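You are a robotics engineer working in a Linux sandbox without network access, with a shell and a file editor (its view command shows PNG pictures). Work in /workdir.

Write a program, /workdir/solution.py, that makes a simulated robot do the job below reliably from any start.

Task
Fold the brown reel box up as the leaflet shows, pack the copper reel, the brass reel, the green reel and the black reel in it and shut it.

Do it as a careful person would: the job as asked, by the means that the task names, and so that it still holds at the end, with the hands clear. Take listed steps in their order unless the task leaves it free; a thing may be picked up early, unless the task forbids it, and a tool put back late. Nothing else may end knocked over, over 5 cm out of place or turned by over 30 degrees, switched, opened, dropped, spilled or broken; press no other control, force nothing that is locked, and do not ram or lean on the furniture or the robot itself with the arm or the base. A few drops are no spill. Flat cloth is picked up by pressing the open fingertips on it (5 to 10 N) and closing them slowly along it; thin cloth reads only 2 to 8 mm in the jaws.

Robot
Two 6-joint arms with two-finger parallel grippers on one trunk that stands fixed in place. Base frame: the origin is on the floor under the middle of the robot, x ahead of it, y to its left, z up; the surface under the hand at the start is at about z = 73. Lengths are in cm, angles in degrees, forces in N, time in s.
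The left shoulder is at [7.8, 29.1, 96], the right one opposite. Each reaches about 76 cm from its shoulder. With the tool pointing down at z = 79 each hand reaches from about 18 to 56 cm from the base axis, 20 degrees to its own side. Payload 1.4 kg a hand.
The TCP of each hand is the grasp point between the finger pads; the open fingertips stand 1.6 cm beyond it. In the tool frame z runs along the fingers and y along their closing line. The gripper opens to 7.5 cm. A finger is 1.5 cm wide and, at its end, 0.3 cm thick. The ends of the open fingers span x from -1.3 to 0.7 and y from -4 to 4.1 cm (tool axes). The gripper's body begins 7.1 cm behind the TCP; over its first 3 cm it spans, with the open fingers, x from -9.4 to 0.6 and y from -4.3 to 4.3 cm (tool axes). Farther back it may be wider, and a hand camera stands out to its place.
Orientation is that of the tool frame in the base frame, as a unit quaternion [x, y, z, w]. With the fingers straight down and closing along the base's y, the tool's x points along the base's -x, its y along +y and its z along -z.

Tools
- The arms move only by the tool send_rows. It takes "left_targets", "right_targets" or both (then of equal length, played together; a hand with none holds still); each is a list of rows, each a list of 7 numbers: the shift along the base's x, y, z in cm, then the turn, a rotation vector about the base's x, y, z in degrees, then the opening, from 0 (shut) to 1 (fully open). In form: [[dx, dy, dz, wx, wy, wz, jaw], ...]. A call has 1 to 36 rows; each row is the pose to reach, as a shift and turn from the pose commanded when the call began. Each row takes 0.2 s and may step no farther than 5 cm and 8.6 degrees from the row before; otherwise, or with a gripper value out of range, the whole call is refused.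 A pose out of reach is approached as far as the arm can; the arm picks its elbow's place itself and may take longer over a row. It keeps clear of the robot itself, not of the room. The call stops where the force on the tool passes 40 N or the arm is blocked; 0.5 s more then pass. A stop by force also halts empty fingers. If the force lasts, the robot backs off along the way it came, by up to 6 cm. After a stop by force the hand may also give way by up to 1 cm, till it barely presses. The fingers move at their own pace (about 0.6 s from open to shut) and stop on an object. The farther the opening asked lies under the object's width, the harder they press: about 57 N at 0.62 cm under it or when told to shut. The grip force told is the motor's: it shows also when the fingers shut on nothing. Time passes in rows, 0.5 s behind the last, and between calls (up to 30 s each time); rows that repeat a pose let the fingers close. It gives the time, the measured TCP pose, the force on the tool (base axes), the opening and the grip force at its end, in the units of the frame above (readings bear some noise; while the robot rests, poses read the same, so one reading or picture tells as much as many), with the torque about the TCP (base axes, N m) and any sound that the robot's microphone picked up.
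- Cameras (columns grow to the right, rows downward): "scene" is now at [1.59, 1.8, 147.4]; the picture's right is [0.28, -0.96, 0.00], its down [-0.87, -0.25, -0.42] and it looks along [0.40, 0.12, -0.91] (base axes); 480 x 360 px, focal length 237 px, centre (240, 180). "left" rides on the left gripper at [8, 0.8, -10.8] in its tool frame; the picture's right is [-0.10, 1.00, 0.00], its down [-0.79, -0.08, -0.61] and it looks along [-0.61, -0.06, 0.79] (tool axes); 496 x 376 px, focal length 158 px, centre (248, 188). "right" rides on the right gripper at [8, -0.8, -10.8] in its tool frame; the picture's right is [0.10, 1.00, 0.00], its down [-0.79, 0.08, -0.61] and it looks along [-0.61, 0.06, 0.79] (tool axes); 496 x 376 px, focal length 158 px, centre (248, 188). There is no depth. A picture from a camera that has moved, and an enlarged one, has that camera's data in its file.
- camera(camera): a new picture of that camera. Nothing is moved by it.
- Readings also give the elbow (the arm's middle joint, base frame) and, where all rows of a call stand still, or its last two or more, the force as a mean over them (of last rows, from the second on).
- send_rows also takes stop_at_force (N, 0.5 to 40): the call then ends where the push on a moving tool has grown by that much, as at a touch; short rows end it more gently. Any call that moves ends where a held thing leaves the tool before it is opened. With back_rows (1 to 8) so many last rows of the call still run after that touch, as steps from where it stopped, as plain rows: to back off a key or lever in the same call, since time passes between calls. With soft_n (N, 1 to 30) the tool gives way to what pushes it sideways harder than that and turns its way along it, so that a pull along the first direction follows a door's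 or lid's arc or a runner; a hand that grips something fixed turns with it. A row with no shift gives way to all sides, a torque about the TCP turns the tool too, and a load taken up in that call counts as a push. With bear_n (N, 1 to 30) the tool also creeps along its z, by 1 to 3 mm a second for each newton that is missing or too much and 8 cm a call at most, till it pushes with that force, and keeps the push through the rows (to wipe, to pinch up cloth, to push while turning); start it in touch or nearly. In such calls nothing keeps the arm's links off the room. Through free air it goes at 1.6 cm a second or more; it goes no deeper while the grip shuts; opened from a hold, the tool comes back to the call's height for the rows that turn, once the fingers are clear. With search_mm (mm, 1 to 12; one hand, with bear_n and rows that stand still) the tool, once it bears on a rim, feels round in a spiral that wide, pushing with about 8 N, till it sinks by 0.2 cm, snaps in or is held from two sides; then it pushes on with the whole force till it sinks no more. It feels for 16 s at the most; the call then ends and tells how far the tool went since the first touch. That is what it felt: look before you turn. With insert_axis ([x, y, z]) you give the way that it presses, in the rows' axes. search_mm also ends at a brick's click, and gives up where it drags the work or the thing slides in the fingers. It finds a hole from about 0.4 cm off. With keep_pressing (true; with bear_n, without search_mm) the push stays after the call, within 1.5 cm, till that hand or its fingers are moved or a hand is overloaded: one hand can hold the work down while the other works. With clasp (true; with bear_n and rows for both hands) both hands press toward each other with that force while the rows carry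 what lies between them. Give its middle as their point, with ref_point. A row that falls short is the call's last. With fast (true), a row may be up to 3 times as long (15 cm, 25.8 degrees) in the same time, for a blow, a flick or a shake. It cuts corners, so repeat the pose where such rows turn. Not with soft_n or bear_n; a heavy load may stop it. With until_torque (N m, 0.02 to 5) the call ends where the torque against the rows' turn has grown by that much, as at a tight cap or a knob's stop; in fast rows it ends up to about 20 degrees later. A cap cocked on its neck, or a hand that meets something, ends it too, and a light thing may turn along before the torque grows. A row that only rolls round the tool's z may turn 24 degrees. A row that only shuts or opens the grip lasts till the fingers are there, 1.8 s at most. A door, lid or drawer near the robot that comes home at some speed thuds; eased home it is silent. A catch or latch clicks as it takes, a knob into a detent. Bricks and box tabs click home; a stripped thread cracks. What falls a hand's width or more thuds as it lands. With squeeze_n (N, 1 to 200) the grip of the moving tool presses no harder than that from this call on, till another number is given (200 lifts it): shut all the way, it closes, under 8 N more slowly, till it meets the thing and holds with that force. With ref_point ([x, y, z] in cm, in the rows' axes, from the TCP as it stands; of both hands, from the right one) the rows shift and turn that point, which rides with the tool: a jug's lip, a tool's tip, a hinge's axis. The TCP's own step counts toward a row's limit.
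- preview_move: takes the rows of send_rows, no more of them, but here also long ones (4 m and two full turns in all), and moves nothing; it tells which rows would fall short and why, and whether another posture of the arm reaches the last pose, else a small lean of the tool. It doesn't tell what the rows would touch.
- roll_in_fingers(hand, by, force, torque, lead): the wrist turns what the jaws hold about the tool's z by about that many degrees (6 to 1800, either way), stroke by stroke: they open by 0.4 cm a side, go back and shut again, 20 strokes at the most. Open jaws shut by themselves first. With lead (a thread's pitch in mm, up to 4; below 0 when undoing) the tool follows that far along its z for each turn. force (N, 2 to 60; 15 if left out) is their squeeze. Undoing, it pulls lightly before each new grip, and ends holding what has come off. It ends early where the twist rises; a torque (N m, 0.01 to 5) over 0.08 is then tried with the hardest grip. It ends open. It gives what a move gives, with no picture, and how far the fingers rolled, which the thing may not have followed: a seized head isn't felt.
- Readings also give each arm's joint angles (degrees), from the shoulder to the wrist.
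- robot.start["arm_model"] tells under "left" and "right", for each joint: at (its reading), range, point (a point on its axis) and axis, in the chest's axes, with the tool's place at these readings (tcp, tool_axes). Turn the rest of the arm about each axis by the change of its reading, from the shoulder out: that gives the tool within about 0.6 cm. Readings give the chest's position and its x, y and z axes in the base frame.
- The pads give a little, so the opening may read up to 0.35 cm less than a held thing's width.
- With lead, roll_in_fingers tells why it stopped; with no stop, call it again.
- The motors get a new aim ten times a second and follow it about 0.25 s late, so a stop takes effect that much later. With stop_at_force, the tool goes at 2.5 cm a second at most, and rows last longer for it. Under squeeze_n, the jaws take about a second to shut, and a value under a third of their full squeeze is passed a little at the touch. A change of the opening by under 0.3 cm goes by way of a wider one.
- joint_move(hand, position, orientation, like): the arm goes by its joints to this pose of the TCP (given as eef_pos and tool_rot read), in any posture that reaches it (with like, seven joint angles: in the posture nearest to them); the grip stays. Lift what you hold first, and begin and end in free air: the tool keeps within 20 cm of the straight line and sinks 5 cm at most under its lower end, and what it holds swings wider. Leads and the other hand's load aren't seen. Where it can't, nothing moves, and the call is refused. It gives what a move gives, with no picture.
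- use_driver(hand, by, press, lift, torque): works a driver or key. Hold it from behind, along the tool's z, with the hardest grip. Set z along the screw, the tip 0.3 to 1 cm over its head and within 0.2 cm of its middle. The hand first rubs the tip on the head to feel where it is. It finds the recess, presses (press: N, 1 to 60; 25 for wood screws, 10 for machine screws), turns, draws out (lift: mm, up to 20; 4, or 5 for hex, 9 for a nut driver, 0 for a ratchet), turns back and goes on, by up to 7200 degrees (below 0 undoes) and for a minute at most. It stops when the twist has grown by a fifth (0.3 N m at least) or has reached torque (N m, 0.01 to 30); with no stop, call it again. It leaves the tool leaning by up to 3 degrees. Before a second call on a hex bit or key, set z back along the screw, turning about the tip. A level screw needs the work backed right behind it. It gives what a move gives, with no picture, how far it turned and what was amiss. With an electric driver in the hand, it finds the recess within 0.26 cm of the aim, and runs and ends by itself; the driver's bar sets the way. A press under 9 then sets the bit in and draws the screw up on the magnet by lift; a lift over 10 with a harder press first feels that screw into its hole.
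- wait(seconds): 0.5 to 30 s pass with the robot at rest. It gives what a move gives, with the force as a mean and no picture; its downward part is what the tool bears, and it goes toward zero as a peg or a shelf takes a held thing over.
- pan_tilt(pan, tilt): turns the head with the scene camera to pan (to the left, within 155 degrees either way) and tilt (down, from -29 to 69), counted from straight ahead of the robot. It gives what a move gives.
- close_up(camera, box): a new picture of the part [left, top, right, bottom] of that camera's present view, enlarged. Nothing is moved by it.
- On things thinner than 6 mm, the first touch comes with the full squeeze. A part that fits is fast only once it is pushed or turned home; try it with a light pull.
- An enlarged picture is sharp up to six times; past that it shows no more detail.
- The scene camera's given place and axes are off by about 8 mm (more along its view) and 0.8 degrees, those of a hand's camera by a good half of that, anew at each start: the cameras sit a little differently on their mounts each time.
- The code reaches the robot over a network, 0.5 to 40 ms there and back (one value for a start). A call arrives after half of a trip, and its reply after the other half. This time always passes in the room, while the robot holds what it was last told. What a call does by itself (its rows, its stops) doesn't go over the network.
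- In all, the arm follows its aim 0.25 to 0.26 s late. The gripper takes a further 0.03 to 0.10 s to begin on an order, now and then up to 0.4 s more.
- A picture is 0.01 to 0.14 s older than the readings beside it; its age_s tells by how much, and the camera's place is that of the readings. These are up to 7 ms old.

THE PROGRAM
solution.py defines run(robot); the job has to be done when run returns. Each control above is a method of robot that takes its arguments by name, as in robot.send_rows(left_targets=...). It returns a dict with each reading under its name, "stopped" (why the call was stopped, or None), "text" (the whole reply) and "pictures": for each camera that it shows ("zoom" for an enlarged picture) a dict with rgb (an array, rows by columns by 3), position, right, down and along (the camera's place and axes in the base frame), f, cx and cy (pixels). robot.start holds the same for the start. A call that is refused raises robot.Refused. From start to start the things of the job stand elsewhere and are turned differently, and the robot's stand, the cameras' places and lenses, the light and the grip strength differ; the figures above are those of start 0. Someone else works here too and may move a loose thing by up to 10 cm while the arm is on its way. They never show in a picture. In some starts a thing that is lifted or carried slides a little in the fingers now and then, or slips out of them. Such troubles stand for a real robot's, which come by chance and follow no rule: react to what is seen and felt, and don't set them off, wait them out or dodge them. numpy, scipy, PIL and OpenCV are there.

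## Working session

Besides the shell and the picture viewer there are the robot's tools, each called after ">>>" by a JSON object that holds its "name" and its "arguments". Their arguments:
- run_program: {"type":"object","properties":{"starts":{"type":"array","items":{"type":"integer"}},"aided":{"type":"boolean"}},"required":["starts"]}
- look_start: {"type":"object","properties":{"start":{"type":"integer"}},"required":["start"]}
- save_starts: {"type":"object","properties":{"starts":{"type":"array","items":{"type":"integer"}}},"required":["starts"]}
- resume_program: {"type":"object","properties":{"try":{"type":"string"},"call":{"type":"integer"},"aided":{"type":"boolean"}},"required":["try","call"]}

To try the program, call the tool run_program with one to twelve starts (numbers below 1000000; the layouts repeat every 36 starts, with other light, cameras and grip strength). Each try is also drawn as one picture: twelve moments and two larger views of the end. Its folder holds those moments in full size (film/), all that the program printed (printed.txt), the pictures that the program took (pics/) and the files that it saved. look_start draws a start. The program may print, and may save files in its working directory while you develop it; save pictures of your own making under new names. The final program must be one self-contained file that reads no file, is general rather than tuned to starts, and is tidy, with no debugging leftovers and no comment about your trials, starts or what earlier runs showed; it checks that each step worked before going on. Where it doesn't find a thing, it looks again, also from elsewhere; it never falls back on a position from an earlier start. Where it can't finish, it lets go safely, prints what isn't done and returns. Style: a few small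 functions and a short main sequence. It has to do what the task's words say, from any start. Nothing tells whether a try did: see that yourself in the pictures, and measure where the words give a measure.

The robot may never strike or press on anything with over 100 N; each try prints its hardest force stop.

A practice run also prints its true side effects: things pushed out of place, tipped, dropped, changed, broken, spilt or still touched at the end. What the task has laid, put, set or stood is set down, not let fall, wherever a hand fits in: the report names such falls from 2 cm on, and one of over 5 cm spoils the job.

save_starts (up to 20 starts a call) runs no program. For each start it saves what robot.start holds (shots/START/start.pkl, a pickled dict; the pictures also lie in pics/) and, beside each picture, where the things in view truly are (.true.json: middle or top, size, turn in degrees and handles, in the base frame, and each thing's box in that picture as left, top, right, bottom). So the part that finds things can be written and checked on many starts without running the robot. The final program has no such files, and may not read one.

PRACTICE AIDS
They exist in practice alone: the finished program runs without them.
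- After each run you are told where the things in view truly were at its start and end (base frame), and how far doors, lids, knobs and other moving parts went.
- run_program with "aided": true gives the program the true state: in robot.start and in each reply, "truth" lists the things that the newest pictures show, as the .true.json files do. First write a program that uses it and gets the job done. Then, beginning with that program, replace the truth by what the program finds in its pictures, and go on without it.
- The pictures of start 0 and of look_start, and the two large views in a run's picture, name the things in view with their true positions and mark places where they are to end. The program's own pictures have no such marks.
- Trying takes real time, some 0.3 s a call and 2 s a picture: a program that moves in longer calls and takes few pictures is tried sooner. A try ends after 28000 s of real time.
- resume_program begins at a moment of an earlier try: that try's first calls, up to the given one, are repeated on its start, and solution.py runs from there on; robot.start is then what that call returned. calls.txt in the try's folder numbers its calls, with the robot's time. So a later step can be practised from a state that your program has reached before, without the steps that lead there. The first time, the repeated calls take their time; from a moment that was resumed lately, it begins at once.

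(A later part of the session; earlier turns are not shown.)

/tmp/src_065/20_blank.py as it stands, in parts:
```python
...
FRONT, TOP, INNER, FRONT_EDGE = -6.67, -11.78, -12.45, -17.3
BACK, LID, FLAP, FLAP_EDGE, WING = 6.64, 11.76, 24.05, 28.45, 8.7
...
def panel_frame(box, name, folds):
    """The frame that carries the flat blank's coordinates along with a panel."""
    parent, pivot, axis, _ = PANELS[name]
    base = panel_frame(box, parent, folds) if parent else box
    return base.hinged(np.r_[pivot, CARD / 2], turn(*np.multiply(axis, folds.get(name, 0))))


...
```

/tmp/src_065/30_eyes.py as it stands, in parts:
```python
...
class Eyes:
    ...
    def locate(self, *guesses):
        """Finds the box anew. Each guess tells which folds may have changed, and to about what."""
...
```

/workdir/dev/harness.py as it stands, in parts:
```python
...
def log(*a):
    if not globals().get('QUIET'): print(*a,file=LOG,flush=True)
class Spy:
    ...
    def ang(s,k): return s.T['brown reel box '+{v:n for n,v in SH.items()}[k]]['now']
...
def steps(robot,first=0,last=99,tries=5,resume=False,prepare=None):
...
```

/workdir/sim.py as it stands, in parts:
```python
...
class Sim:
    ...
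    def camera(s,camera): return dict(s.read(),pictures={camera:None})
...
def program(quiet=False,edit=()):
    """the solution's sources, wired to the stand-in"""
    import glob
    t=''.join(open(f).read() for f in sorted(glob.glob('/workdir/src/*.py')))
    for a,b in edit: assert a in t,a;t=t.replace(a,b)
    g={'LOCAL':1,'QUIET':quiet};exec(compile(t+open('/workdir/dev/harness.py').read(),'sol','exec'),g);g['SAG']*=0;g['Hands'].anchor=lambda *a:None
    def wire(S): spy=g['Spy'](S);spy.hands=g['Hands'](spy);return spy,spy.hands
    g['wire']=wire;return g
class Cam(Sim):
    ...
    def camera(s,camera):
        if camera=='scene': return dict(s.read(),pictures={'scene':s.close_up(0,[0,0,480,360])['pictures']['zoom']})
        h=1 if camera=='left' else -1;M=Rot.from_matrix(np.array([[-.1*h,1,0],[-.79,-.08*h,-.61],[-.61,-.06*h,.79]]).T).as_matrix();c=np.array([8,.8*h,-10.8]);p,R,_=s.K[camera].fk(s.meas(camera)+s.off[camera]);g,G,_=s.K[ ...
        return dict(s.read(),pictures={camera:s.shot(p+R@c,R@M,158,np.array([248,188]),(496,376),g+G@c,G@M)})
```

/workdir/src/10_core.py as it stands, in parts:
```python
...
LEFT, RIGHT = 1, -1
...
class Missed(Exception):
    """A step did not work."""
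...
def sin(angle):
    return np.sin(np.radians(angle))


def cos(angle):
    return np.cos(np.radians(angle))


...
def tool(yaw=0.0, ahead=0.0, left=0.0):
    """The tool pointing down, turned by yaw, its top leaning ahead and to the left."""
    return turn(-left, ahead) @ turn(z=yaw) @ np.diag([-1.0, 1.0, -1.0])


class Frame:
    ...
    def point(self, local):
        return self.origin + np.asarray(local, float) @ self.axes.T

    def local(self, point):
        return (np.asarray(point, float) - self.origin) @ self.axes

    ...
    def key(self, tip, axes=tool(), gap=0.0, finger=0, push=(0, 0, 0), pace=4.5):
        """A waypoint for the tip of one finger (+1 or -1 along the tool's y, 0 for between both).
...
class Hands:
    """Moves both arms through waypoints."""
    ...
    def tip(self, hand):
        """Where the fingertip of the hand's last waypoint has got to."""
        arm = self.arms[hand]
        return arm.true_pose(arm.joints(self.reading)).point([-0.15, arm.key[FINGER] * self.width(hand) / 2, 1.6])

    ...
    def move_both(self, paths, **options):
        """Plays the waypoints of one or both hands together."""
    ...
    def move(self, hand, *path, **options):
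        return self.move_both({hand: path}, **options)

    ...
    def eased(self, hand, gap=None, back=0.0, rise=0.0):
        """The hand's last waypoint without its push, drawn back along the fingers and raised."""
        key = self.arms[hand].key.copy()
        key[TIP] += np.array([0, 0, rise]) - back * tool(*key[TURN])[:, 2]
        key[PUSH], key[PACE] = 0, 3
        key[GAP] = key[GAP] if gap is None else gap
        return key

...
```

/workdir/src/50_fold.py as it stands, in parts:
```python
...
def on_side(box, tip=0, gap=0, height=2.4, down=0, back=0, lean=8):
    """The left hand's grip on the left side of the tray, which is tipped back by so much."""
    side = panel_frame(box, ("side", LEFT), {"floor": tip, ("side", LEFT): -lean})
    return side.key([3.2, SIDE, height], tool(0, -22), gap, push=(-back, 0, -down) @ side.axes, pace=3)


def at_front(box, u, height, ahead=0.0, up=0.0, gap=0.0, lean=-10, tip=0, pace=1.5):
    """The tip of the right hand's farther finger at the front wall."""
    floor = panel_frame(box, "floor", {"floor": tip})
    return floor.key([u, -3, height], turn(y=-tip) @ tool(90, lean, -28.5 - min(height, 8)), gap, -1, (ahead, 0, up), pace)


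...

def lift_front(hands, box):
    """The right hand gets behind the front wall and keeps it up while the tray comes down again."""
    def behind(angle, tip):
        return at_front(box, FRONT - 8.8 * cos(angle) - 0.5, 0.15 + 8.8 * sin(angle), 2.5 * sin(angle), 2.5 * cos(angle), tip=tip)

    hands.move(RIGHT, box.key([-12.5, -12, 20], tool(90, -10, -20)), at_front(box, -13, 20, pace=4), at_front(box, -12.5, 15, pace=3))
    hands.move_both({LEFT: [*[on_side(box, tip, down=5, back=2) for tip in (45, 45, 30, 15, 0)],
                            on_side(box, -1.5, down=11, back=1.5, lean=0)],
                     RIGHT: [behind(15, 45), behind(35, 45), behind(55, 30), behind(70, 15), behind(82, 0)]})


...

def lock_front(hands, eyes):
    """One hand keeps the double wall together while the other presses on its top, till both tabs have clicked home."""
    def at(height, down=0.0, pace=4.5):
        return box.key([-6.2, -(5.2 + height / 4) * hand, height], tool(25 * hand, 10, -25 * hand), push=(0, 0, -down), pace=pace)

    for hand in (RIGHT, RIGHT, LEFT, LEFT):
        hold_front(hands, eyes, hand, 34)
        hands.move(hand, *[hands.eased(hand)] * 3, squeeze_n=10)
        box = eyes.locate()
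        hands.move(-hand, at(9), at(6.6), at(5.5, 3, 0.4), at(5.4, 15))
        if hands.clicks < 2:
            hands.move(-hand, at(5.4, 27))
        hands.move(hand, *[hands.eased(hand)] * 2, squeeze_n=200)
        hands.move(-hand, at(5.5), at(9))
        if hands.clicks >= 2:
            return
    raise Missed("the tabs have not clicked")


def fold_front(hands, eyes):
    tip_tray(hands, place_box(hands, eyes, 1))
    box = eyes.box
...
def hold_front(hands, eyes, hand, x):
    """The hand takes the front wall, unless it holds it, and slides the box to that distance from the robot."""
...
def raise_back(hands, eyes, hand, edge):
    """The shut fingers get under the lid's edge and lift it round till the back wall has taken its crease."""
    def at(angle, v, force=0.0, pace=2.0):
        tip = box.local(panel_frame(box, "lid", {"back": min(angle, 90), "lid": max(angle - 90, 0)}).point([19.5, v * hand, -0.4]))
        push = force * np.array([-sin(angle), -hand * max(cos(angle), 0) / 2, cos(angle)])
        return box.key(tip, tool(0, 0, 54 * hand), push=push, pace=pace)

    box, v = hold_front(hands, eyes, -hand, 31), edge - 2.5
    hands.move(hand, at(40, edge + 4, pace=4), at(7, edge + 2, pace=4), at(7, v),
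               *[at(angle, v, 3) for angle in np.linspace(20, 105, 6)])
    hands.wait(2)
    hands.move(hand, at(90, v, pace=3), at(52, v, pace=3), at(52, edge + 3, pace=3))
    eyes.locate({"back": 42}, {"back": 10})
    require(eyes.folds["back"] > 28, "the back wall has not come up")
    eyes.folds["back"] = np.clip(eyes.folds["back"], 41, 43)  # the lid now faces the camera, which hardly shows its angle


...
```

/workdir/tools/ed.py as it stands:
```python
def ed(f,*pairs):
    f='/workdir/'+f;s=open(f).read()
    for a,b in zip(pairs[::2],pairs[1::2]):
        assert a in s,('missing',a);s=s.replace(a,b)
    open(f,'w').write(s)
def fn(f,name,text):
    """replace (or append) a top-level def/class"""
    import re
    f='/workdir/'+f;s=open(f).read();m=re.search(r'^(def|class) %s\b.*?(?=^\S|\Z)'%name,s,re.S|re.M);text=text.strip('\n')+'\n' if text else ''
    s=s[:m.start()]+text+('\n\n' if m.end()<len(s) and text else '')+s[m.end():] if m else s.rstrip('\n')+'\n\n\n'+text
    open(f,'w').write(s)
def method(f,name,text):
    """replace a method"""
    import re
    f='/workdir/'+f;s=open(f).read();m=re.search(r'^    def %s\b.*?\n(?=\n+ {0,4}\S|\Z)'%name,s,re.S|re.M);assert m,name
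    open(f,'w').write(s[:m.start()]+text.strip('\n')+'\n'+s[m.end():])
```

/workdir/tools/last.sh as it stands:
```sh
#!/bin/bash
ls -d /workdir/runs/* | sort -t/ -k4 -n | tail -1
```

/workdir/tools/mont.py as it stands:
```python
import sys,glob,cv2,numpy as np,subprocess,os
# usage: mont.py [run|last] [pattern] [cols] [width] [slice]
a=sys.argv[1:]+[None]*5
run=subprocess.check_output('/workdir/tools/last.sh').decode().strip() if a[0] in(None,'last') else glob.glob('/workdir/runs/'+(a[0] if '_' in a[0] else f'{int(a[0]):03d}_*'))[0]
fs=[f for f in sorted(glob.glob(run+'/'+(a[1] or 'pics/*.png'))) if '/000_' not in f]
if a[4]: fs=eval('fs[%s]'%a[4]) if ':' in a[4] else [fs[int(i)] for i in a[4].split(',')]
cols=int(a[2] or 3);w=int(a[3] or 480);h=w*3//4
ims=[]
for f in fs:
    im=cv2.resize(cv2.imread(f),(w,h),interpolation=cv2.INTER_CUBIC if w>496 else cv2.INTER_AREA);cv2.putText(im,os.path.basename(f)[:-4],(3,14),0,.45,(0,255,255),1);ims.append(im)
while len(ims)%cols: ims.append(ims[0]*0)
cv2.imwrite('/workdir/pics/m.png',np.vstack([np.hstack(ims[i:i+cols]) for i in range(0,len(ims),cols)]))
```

```bash
cd /workdir; cp -r src /tmp/src_067; PYTHONPATH=tools python3 - <<'E'
from ed import *
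fn('src/50_fold.py','lock_front','''def lock_front(hands, eyes):
    """One hand keeps the double wall together while the other presses on its top, till both tabs have clicked home."""
    def at(height, down=0.0, pace=4.5):
        return box.key([u, -(5.2 + height / 4) * hand, height], tool(25 * hand, 10, -25 * hand), push=(0, 0, -down), pace=pace)

    for hand, u in ((RIGHT, -6), (RIGHT, -6), (RIGHT, -5.7), (RIGHT, -6.3), (LEFT, -6), (LEFT, -5.7)):
        hold_front(hands, eyes, hand, 34)
        hands.move(hand, *[hands.eased(hand)] * 3, squeeze_n=10)
        box = eyes.locate()
        hands.move(-hand, at(9), at(6.6), at(5.5, 3, 0.4), at(5.4, 15))
        if hands.clicks < 2:
            hands.move(-hand, at(5.4, 27))
        if hands.clicks < 2:  # a little play frees an inner wall that has jammed
            hands.move(hand, *[hands.eased(hand, 1.2)] * 3)
            hands.move(-hand, at(5.4, 10))
        hands.move(hand, *[hands.eased(hand, 0)] * 2, squeeze_n=200)
        hands.move(-hand, at(5.5), at(9))
        if hands.clicks >= 2:
            return
    raise Missed("the tabs have not clicked")
''')
fn('src/50_fold.py','lift_front','''def lift_front(hands, box, tipped):
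    """The right hand gets behind the front wall and keeps it up while the tray comes down again."""
    def behind(angle, tip):
        return at_front(box, FRONT - 8.8 * cos(angle) - 0.5, 0.15 + 8.8 * sin(angle), 2.5 * sin(angle), 2.5 * cos(angle), tip=tip)

    u, _, height = box.local(panel_frame(box, "floor", {"floor": tipped}).point([FRONT_EDGE, 0, -2.9]))
    hands.move(RIGHT, box.key([u, -12, 20], tool(90, -10, -20)), at_front(box, u - 0.5, 20, pace=4), at_front(box, u, height, pace=3))
    hands.move_both({LEFT: [*[on_side(box, tip, down=5, back=2) for tip in (45, 45, 30, 15, 0)],
                            on_side(box, -1.5, down=11, back=1.5, lean=0)],
                     RIGHT: [behind(15, tipped), behind(35, tipped), behind(55, 30), behind(70, 15), behind(82, 0)]})
''')
ed('src/50_fold.py','    lift_front(hands, box)\n','    lift_front(hands, box, min(tip, 45))\n')
E
python3 - <<'E'
import sys;sys.path.insert(0,'/workdir');from sim import program
g=program(True,[]);b=g['on_table'](0,0)
for t in(45,40,35): print(b.local(g['panel_frame'](b,'floor',{'floor':t}).point([-17.3,0,-2.9])))
E
grep -h "see fold_front.*tip=" runs/0{51,52,55,65,67}_*/log.txt | sed -E 's/.*tip=//' | tr '\n' ' '; echo; grep -h "tip_tray.*box" runs/0{51,52,55,65,67}_*/log.txt | sed -E 's/.*box\([^;]*;[^/]*\/([0-9]+).*/\1/' | tr '\n' ' '; echo; for d in runs/0{65,67}_*; do sed -n '/== 7 /,/== 8 /p' $d/log.txt | grep -E -B1 -A1 "see raise_back" | sed -E 's/#[0-9]+ //; s/t=[0-9]+ //' | tr '\n' ';' | cut -c1-230; echo; done
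cat > dev/e6.py <<'E'
def run(robot):
    global grip_panel
    g0=grip_panel
    def grip_panel(hands,hand,at,fold):
        s=hands.robot;roll=46
        under = at(1, fold - 4, 5.5, roll, 2.2)
        for keys in ([at(1, max(fold, 30), 6, roll + 6, 7, pace=4.5), under],[at(1, fold + 6, 2.5, roll, 2.5)] * 2,[at(1, roll, 0)] * 2):
            hands.move(hand,*keys);s.camera(camera='left');s.camera(camera='right')
            log('   tip in lid frame',panel_frame(s.box(),'lid',{'back':s.ang('BW'),'lid':s.ang('LID')}).local(hands.tip(hand))-[FLAP,0,.15],s.ang('BW'),s.ang('LID'),s.ang('FL'))
        raise Missed('x')
    Hands.retreat=lambda s:None
    steps(robot,7,8,tries=1,resume=True)
E
python3 tools/mk2.py e6 067_start74 7
```

```text
[-12.44   0.    14.92]
[-13.66   0.    13.2 ]
[-14.72   0.    11.38]
45 45 45 42 45 45 46 42 13 44 45 45 45 45 45 45 45 46 42 45 44 46 45 45 45 46 45 42 44 45 40 39 45 45 45 
45 45 45 42 0 44 0 45 0 45 42 0 11 44 45 0 45 0 45 0 45 45 0 45 0 45 0 45 42 45 43 45 45 45 45 46 45 42 0 45 45 40 40 0 45 45 45 
raise_back BW=41 LW=2 |l F1 w0.00 ;   see raise_back [0.87 0.86] err -0.0,-0.0,0.3 BW=47/41;grip_panel LID=3 FL=47 |l F4 w0.20/53 ;

raise_back BW=41 LW=2 |l F5 w0.00 ;   see raise_back [0.9  0.91] err 0.1,-0.1,-0.4 BW=47/41;grip_panel LID=5 FL=43 |l F6 w0.21/51 ;

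raise_back BW=41 LW=2 |l F3 w0.01 ;   see raise_back [0.89 0.89] err 0.1,0.0,-0.0 BW=46/41;grip_panel box(31.5,-4.3,0.1;0/1) LID=3 FL=46 |l F4 w0.20/58 ;

raise_back BW=40 LW=2 |l F3 w0.00 ;   see raise_back [0.86 0.86] err -0.1,0.0,-0.3 BW=44/40;grip_panel LID=3 FL=48 |l e0.2,-0.4,0.3 F5 w0.23/54 ;

raise_back BW=41 LW=2 |l F4 w0.02 ;   see raise_back [0.95 0.95] err 0.1,0.0,0.5 BW=47/41;grip_panel LID=6 FL=44 |l F7 w0.21/53 ;

raise_back BW=41 LW=2 |l F5 w0.00 ;   see raise_back [0.9  0.89] err 0.0,-0.1,0.7 BW=47/41;grip_panel box(31.6,-3.6,0.1;-1/0) LID=3 FL=46 |l F5 w0.18/51 ;


raise_back BW=41 LW=2 |l F5 w0.00 ;   see raise_back [0.91 0.91] err -0.1,-0.1,-0.2 BW=44/41;grip_panel LID=3 FL=49 |l e0.3,-0.4,0.3 F3 w0.19/53 ;

raise_back BW=41 LW=2 |l F4 w0.00 ;   see raise_back [0.75 0.74] err 0.0,-0.0,-0.0 BW=46/41;grip_panel box(31.6,4.7,0.1;0/1) LID=3 FL=46 |l F7 w0.19/57 ;

raise_back BW=41 LW=2 |l F5 w0.00 ;   see raise_back [0.94 0.94] err 0.1,-0.0,0.2 BW=46/41;grip_panel box(31.8,2.4,0.2;0/1) LID=3 FL=45 |l F4 w0.20/51 ;

raise_back BW=41 LW=2 |l F4 w0.01 ;   see raise_back [0.95 0.94] err 0.1,0.0,-0.1 BW=45/41;grip_panel box(31.1,-4.1,0.1;0/0) LID=3 FL=49 |l e0.4,-0.0,0.0 F3 w0.21/53 ;

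raise_back BW=41 LW=2 |l F1 w0.01 ;   see raise_back [0.93 0.93] err 0.1,-0.1,0.2 BW=47/41;grip_panel LID=6 FL=43 |l F3 w0.20/55 ;

raise_back BW=41 LW=2 |l F3 w0.03 ;   see raise_back [0.88 0.88] err 0.2,0.1,-0.2 BW=46/41;grip_panel LID=3 FL=45 |l F2 w0.20/59 ;

raise_back BW=40 LW=2 |l F4 w0.00 ;   see raise_back [0.89 0.89] err -0.2,0.0,-0.2 BW=43/40;grip_panel LID=0 |l e-0.3,0.0,-0.5 F3 w0.00 ;--;raise_back BW=44 LW=2 |l F5 w0.00 ;   see raise_back [0.95 0.9 ] err -0.1,0.1,-0.2 BW=46/4

resume at call 156
```

>>> {"name": "resume_program", "arguments": {"try": "067_start74", "call": 156, "aided": true}}

```text
start 74: the program ran to its end; ended at 326 s after 21 calls; force stops 0; side effects: reel box front is still touched; reel box inner is still touched; reel box flap is still touched; picture: runs/071_start74/film.png
truly, at the start (base frame, cm): brown reel box middle [40.5, -13.8, 73.1], turned -62.0 degrees; copper reel middle [37.1, -37.6, 74.0], turned 97.0 degrees; brown reel box inside top [40.6, -13.7, 73.3], turned -62.0 degrees; brass reel middle [40.4, 14.5, 74.0], turned 12.0 degrees; green reel middle [48.2, -37.4, 74.0], turned -89.0 degrees; black reel middle [29.8, 12.8, 74.0], turned -148.0 degrees; brown reel box left side middle [35.0, -3.5, 73.1], turned to 0.0 degrees (shut 90.0, open 0.0); brown reel box left front ear middle [26.8, -7.8, 73.1], turned to -0.0 degrees (shut 90.0, open 0.0); brown reel box left back ear middle [43.1, 0.8, 73.1], turned to 0.0 degrees (shut 90.0, open 0.0); brown reel box inner wall middle [27.3, -20.9, 73.1], turned to -0.0 degrees (shut 90.0, open 0.0); brown reel box wall top middle [29.8, -19.5, 73.1], turned to -0.0 degrees (shut 90.0, open 0.0); brown reel box front wall middle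 [32.3, -18.2, 73.1], turned to -0.0 degrees (shut 90.0, open 0.0); brown reel box right front ear middle [37.8, -28.5, 73.1], turned to -0.0 degrees (shut 90.0, open 0.0); brown reel box right side middle [46.0, -24.2, 73.1], turned to 0.0 degrees (shut 90.0, open 0.0); brown reel box left lid wing middle [51.6, 4.1, 73.1], turned to 0.0 degrees (shut 90.0, open 0.0); brown reel box back wall middle [48.6, -9.5, 73.1], turned to -0.0 degrees (shut 90.0, open 0.0)
truly, at the end (base frame, cm): brown reel box middle [31.1, -3.9, 73.2], turned -90.0 degrees; copper reel middle [37.1, -37.6, 74.0], turned 97.0 degrees; brown reel box inside top [31.2, -3.9, 73.3], turned -90.0 degrees; brass reel middle [40.4, 14.5, 74.0], turned 12.0 degrees; green reel middle [48.2, -37.4, 74.0], turned -89.0 degrees; black reel middle [60.1, 15.1, 74.0], turned -102.0 degrees; brown reel box front wall middle [24.4, -3.9, 75.7], turned to 89.8 degrees (shut 90.0, open 0.0); brown reel box inner wall middle [25.0, -3.9, 75.9], turned to 100.4 degrees (shut 90.0, open 0.0); brown reel box lid flap middle [50.3, -3.8, 87.3], turned to 44.8 degrees (shut 90.0, open 0.0); brown reel box wall top middle [24.7, -3.9, 78.3], turned to 80.1 degrees (shut 90.0, open 0.0); brown reel box right side middle [31.1, -13.1, 75.7], turned to 88.8 degrees (shut 90.0, open 0.0); brown reel box lid middle [45.9, -3.8, 80.8], turned to 3.4 degrees (shut 90.0, open 0.0); brown reel box left lid wing middle [46.1, 6.8, 81.1], turned to 1.4 degrees (shut 90.0, open 0.0); brown reel box right back ear middle [37.5, -10.2, 75.8], turned to 87.5 degrees (shut 90.0, open 0.0); brown reel box left side middle [31.0, 5.3, 75.7], turned to 90.3 degrees (shut 90.0, open 0.0); brown reel box back wall middle [39.6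, -3.8, 74.8], turned to 41.2 degrees (shut 90.0, open 0.0)
truly, parts that move: brown reel box left side turns from 90 (shut) to 0 (open) degrees: 0 at the start, -0.1 to 145.5 on the way, 90.3 at the end; brown reel box left front ear turns from 90 (shut) to 0 (open) degrees: -0 at the start, -25.3 to 138.3 on the way, 89.6 at the end; brown reel box left back ear turns from 90 (shut) to 0 (open) degrees: 0 at the start, -25.3 to 152.8 on the way, 90.1 at the end; brown reel box inner wall turns from 90 (shut) to 0 (open) degrees: -0 at the start, -0 to 110.1 on the way, 100.4 at the end; brown reel box wall top turns from 90 (shut) to 0 (open) degrees: -0 at the start, -0 to 81.3 on the way, 80.1 at the end; brown reel box front wall turns from 90 (shut) to 0 (open) degrees: -0 at the start, -0 to 90.3 on the way, 89.8 at the end; brown reel box right front ear turns from 90 (shut) to 0 (open) degrees: -0 at the start, -14.2 to 138.3 on the way, 89.6 at the end; brown reel box right side turns from 90 (shut) to 0 (open) degrees: 0 at the start, 0 to 141.4 on the way, 88.8 at the end
```

```bash
cd /workdir; cat runs/071_*/log.txt | cut -c1-200; ls runs/071_*/pics/*.png | tail -8; python3 tools/mont.py 71 'pics/*t.png' 2 496 -6:
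```

```text
#158 withdraw t=299 box(34.2,-3.8,0.0;0/0) RS=89 LS=90 RF=90 LF=90 RB=86 LB=88 FW=90 WT=80 IW=99 BW=17 |l F3 w2.86 
#160 withdraw t=304 |l F1 w7.49 |r F1 w7.51 
   see hold_front [0.9] err -0.0,0.1,-0.2 BW=16/17
#162 hold_front t=309 |r F2 w0.84/59 
#163 hold_front t=310 box(31.3,-3.9,0.1;0/0) |r F2 w0.84/58 
   see hold_front [0.91] err -0.0,0.0,-0.6 BW=16/17
#165 raise_back t=316 box(31.0,-3.9,0.1;0/1) LB=90 LID=14 LW=5 |l e-0.5,0.1,-0.2 F6 w0.00 
#166 raise_back(w) t=318 
#167 raise_back t=320 IW=100 BW=40 LW=2 |l F1 w0.00 
   see raise_back [0.89 0.89] err -0.3,0.1,0.2 BW=43/40
#169 grip_panel t=324 LID=0 |l F4 w5.51 
   tip in lid frame [2.03 4.08 1.04] 40.5 0.4 -0.2
#172 grip_panel t=325 BW=44 |l F1 w2.49 
   tip in lid frame [ 2.69  4.08 -0.15] 44.1 0.8 -0.1
#175 grip_panel t=326 BW=41 LID=3 FL=45 |l e0.2,-0.4,0.4 F4 w0.21/59 
   tip in lid frame [2.17 3.79 2.14] 41.2 3.4 44.8
!!! MISSED raise the back wall and fold the flap x
runs/071_start74/pics/197_zoom.png
runs/071_start74/pics/202_zoom.png
runs/071_start74/pics/204_left.png
runs/071_start74/pics/205_right.png
runs/071_start74/pics/207_left.png
runs/071_start74/pics/208_right.png
runs/071_start74/pics/210_left.png
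runs/071_start74/pics/211_right.png
```

```bash
cd /workdir; PYTHONPATH=tools python3 - <<'E'
from ed import *
ed('src/50_fold.py','''np.clip(eyes.folds["back"], 41, 43)  # the lid now faces the camera, which hardly shows its angle''','''41  # where it springs back to; the lid now faces the camera, which hardly shows its angle''')
E
cat > dev/e1.py <<'E'
def run(robot): print(steps(robot,6,8,tries=1,resume=True),steps.misses)
E
python3 tools/mk2.py e1 067_start49 6
```

```text
resume at call 121
```

>>> {"name": "resume_program", "arguments": {"try": "067_start49", "call": 121, "aided": true}}

```text
start 49: the program ran to its end; ended at 283 s after 28 calls; force stops 0; side effects: reel box front is still touched; reel box inner is still touched; picture: runs/072_start49/film.png
truly, at the start (base frame, cm): brown reel box middle [34.9, -4.5, 73.1], turned -83.0 degrees; copper reel middle [31.3, -38.3, 74.0], turned -14.0 degrees; brown reel box inside top [35.1, -4.5, 73.3], turned -83.0 degrees; brass reel middle [32.4, 15.5, 74.0], turned -79.0 degrees; green reel middle [46.7, -29.7, 74.0], turned 2.0 degrees; black reel middle [43.8, 14.9, 74.0], turned 82.0 degrees; brown reel box left side middle [33.4, 7.1, 73.1], turned to 0.0 degrees (shut 90.0, open 0.0); brown reel box left front ear middle [24.3, 6.0, 73.1], turned to -0.0 degrees (shut 90.0, open 0.0); brown reel box left back ear middle [42.5, 8.3, 73.1], turned to 0.0 degrees (shut 90.0, open 0.0); brown reel box right side middle [36.4, -16.1, 73.1], turned to 0.0 degrees (shut 90.0, open 0.0); brown reel box right front ear middle [27.2, -17.3, 73.1], turned to -0.0 degrees (shut 90.0, open 0.0); brown reel box front wall middle [25.8, -5.7, 73.1], turned to -0.0 degrees (shut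 90.0, open 0.0); brown reel box back wall middle [44.1, -3.3, 73.1], turned to -0.0 degrees (shut 90.0, open 0.0); brown reel box right back ear middle [45.5, -15.0, 73.1], turned to 0.0 degrees (shut 90.0, open 0.0); brown reel box wall top middle [22.9, -6.0, 73.1], turned to -0.0 degrees (shut 90.0, open 0.0); brown reel box left lid wing middle [51.7, 8.3, 73.1], turned to 0.0 degrees (shut 90.0, open 0.0)
truly, at the end (base frame, cm): brown reel box middle [32.3, -2.0, 73.3], turned -91.0 degrees; copper reel middle [31.3, -38.3, 74.0], turned -14.0 degrees; brown reel box inside top [32.5, -2.0, 73.5], turned -91.0 degrees; brass reel middle [32.4, 15.5, 74.0], turned -79.0 degrees; green reel middle [46.7, -29.7, 74.0], turned 2.0 degrees; black reel middle [50.2, 20.0, 74.0], turned 81.0 degrees; brown reel box inner wall middle [26.2, -1.9, 75.9], turned to 100.6 degrees (shut 90.0, open 0.0); brown reel box front wall middle [25.6, -1.9, 75.7], turned to 89.6 degrees (shut 90.0, open 0.0); brown reel box wall top middle [25.8, -1.9, 78.3], turned to 79.8 degrees (shut 90.0, open 0.0); brown reel box right side middle [32.0, -11.2, 75.9], turned to 88.8 degrees (shut 90.0, open 0.0); brown reel box lid flap middle [55.3, -2.5, 82.7], turned to 50.1 degrees (shut 90.0, open 0.0); brown reel box right back ear middle [38.5, -8.5, 76.1], turned to 88.6 degrees (shut 90.0, open 0.0); brown reel box left lid wing middle [49.7, 8.2, 78.3], turned to 1.4 degrees (shut 90.0, open 0.0); brown reel box lid middle [49.2, -2.4, 78.2], turned to 0.1 degrees (shut 90.0, open 0.0); brown reel box left side middle [32.4, 7.2, 75.9], turned to 88.8 degrees (shut 90.0, open 0.0); brown reel box back wall middle [41.3, -2.2, 74.5], turned to 23.1 degrees (shut 90.0, open 0.0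)
truly, parts that move: brown reel box left side turns from 90 (shut) to 0 (open) degrees: 0 at the start, 0 to 89.9 on the way, 88.8 at the end; brown reel box left front ear turns from 90 (shut) to 0 (open) degrees: -0 at the start, -0 to -0 on the way, -0 at the end; brown reel box left back ear turns from 90 (shut) to 0 (open) degrees: 0 at the start, 0 to 90.2 on the way, 89 at the end; brown reel box right side turns from 90 (shut) to 0 (open) degrees: 0 at the start, 0 to 88.8 on the way, 88.8 at the end; brown reel box right front ear turns from 90 (shut) to 0 (open) degrees: -0 at the start, -0 to -0 on the way, -0 at the end; brown reel box front wall turns from 90 (shut) to 0 (open) degrees: -0 at the start, -0 to 90.5 on the way, 89.6 at the end; brown reel box back wall turns from 90 (shut) to 0 (open) degrees: -0 at the start, -0 to 90.5 on the way, 23.1 at the end; brown reel box right back ear turns from 90 (shut) to 0 (open) degrees: 0 at the start, 0 to 90.2 on the way, 88.6 at the end
True []
```

```bash
cd /workdir; cat runs/072_*/log.txt | cut -c1-200
```

```text
#123 hold_front t=244 box(34.9,-3.4,0.2;-1/1) RS=88 LS=90 RB=88 LB=88 FW=90 WT=58 IW=121 BW=18 |r e0.4,-0.2,0.4 F7 w0.84/50 
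   see hold_front [0.79] err 0.1,0.0,0.3 BW=19/18
#125 lock_front t=246 |r e0.5,-0.2,0.4 F2 w0.87/13 
   see lock_front [0.8] err 0.1,-0.0,0.3 BW=19/18
#127 lock_front t=249 WT=60 IW=120 |l e-0.1,0.4,0.3 F20 w0.00 
#128 lock_front t=250 |l e-0.4,0.7,-0.2 F30 w0.00 
#129 lock_front t=252 FW=89 WT=74 IW=97 |r e0.5,-0.1,0.4 F2 w1.49/8 
#130 lock_front t=253 |l F14 w0.00 
#131 lock_front t=254 WT=70 IW=110 BW=16 |r e0.4,-0.1,0.4 F4 w0.83/51 
#132 lock_front t=255 |l F1 w0.00 
#133 hold_front t=256 box(34.8,-2.9,0.1;-1/1) |r e0.3,-0.0,0.4 F2 w0.83/51 
   see hold_front [0.9] err 0.1,-0.0,-0.4 BW=16/16
#135 lock_front t=257 LS=88 |r e0.3,0.0,0.4 F2 w0.91/14 
   see lock_front [0.91] err -0.0,0.0,-0.3 BW=15/16
#137 lock_front t=259 |l e-0.2,0.4,0.2 F20 w0.00 
#138 lock_front t=260 WT=81 IW=100 |l e-0.4,0.6,-0.3 F28 w0.00 >>heard: click, click 
#139 lock_front t=261 |r e0.3,0.1,0.4 F4 w0.85/51 
#140 lock_front t=263 |l e-0.4,-0.1,-0.0 F1 w0.00 
== 7 (call 140) RS=89 LS=89 RB=88 LB=88 FW=90 WT=81 IW=100 BW=16
#141 hold_front t=264 box(32.6,-2.1,0.3;-1/2) |r e1.0,0.2,0.5 F9 w0.85/51 
   see hold_front [0.95] err -0.0,0.0,-0.2 BW=18/16
#143 raise_back t=269 RB=90 LB=90 BW=90 LID=15 LW=4 |l e-0.4,0.1,-0.2 F4 w0.00 
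#144 raise_back(w) t=272 
#145 raise_back t=274 RB=89 BW=41 LID=0 LW=2 |l F3 w0.00 
   see raise_back [0.83 0.84] err 0.2,0.0,-0.1 BW=47/41
#147 grip_panel t=279 box(32.3,-2.0,0.2;-1/2) BW=38 LID=4 FL=42 |l F3 w0.28/10 
#148 fold_flap t=281 BW=15 LID=1 FL=100 |l F2 w0.28/9 
#149 fold_flap t=283 BW=23 FL=50 |l F4 w4.99 
== 8 (call 149) RS=89 LS=89 RB=89 LB=89 FW=90 WT=80 IW=101 BW=23 LID=0 LW=1 FL=50
```

```bash
cd /workdir; PYTHONPATH=tools python3 - <<'E'
from ed import *
ed('src/50_fold.py','hands.move(-hand, at(5.5), at(9))','hands.move(-hand, at(5.5), at(9), squeeze_n=200)')
E
python3 tools/mk2.py all; rm -rf /tmp/src_073; cp -r src /tmp/src_073
```

```text
(no output)
```

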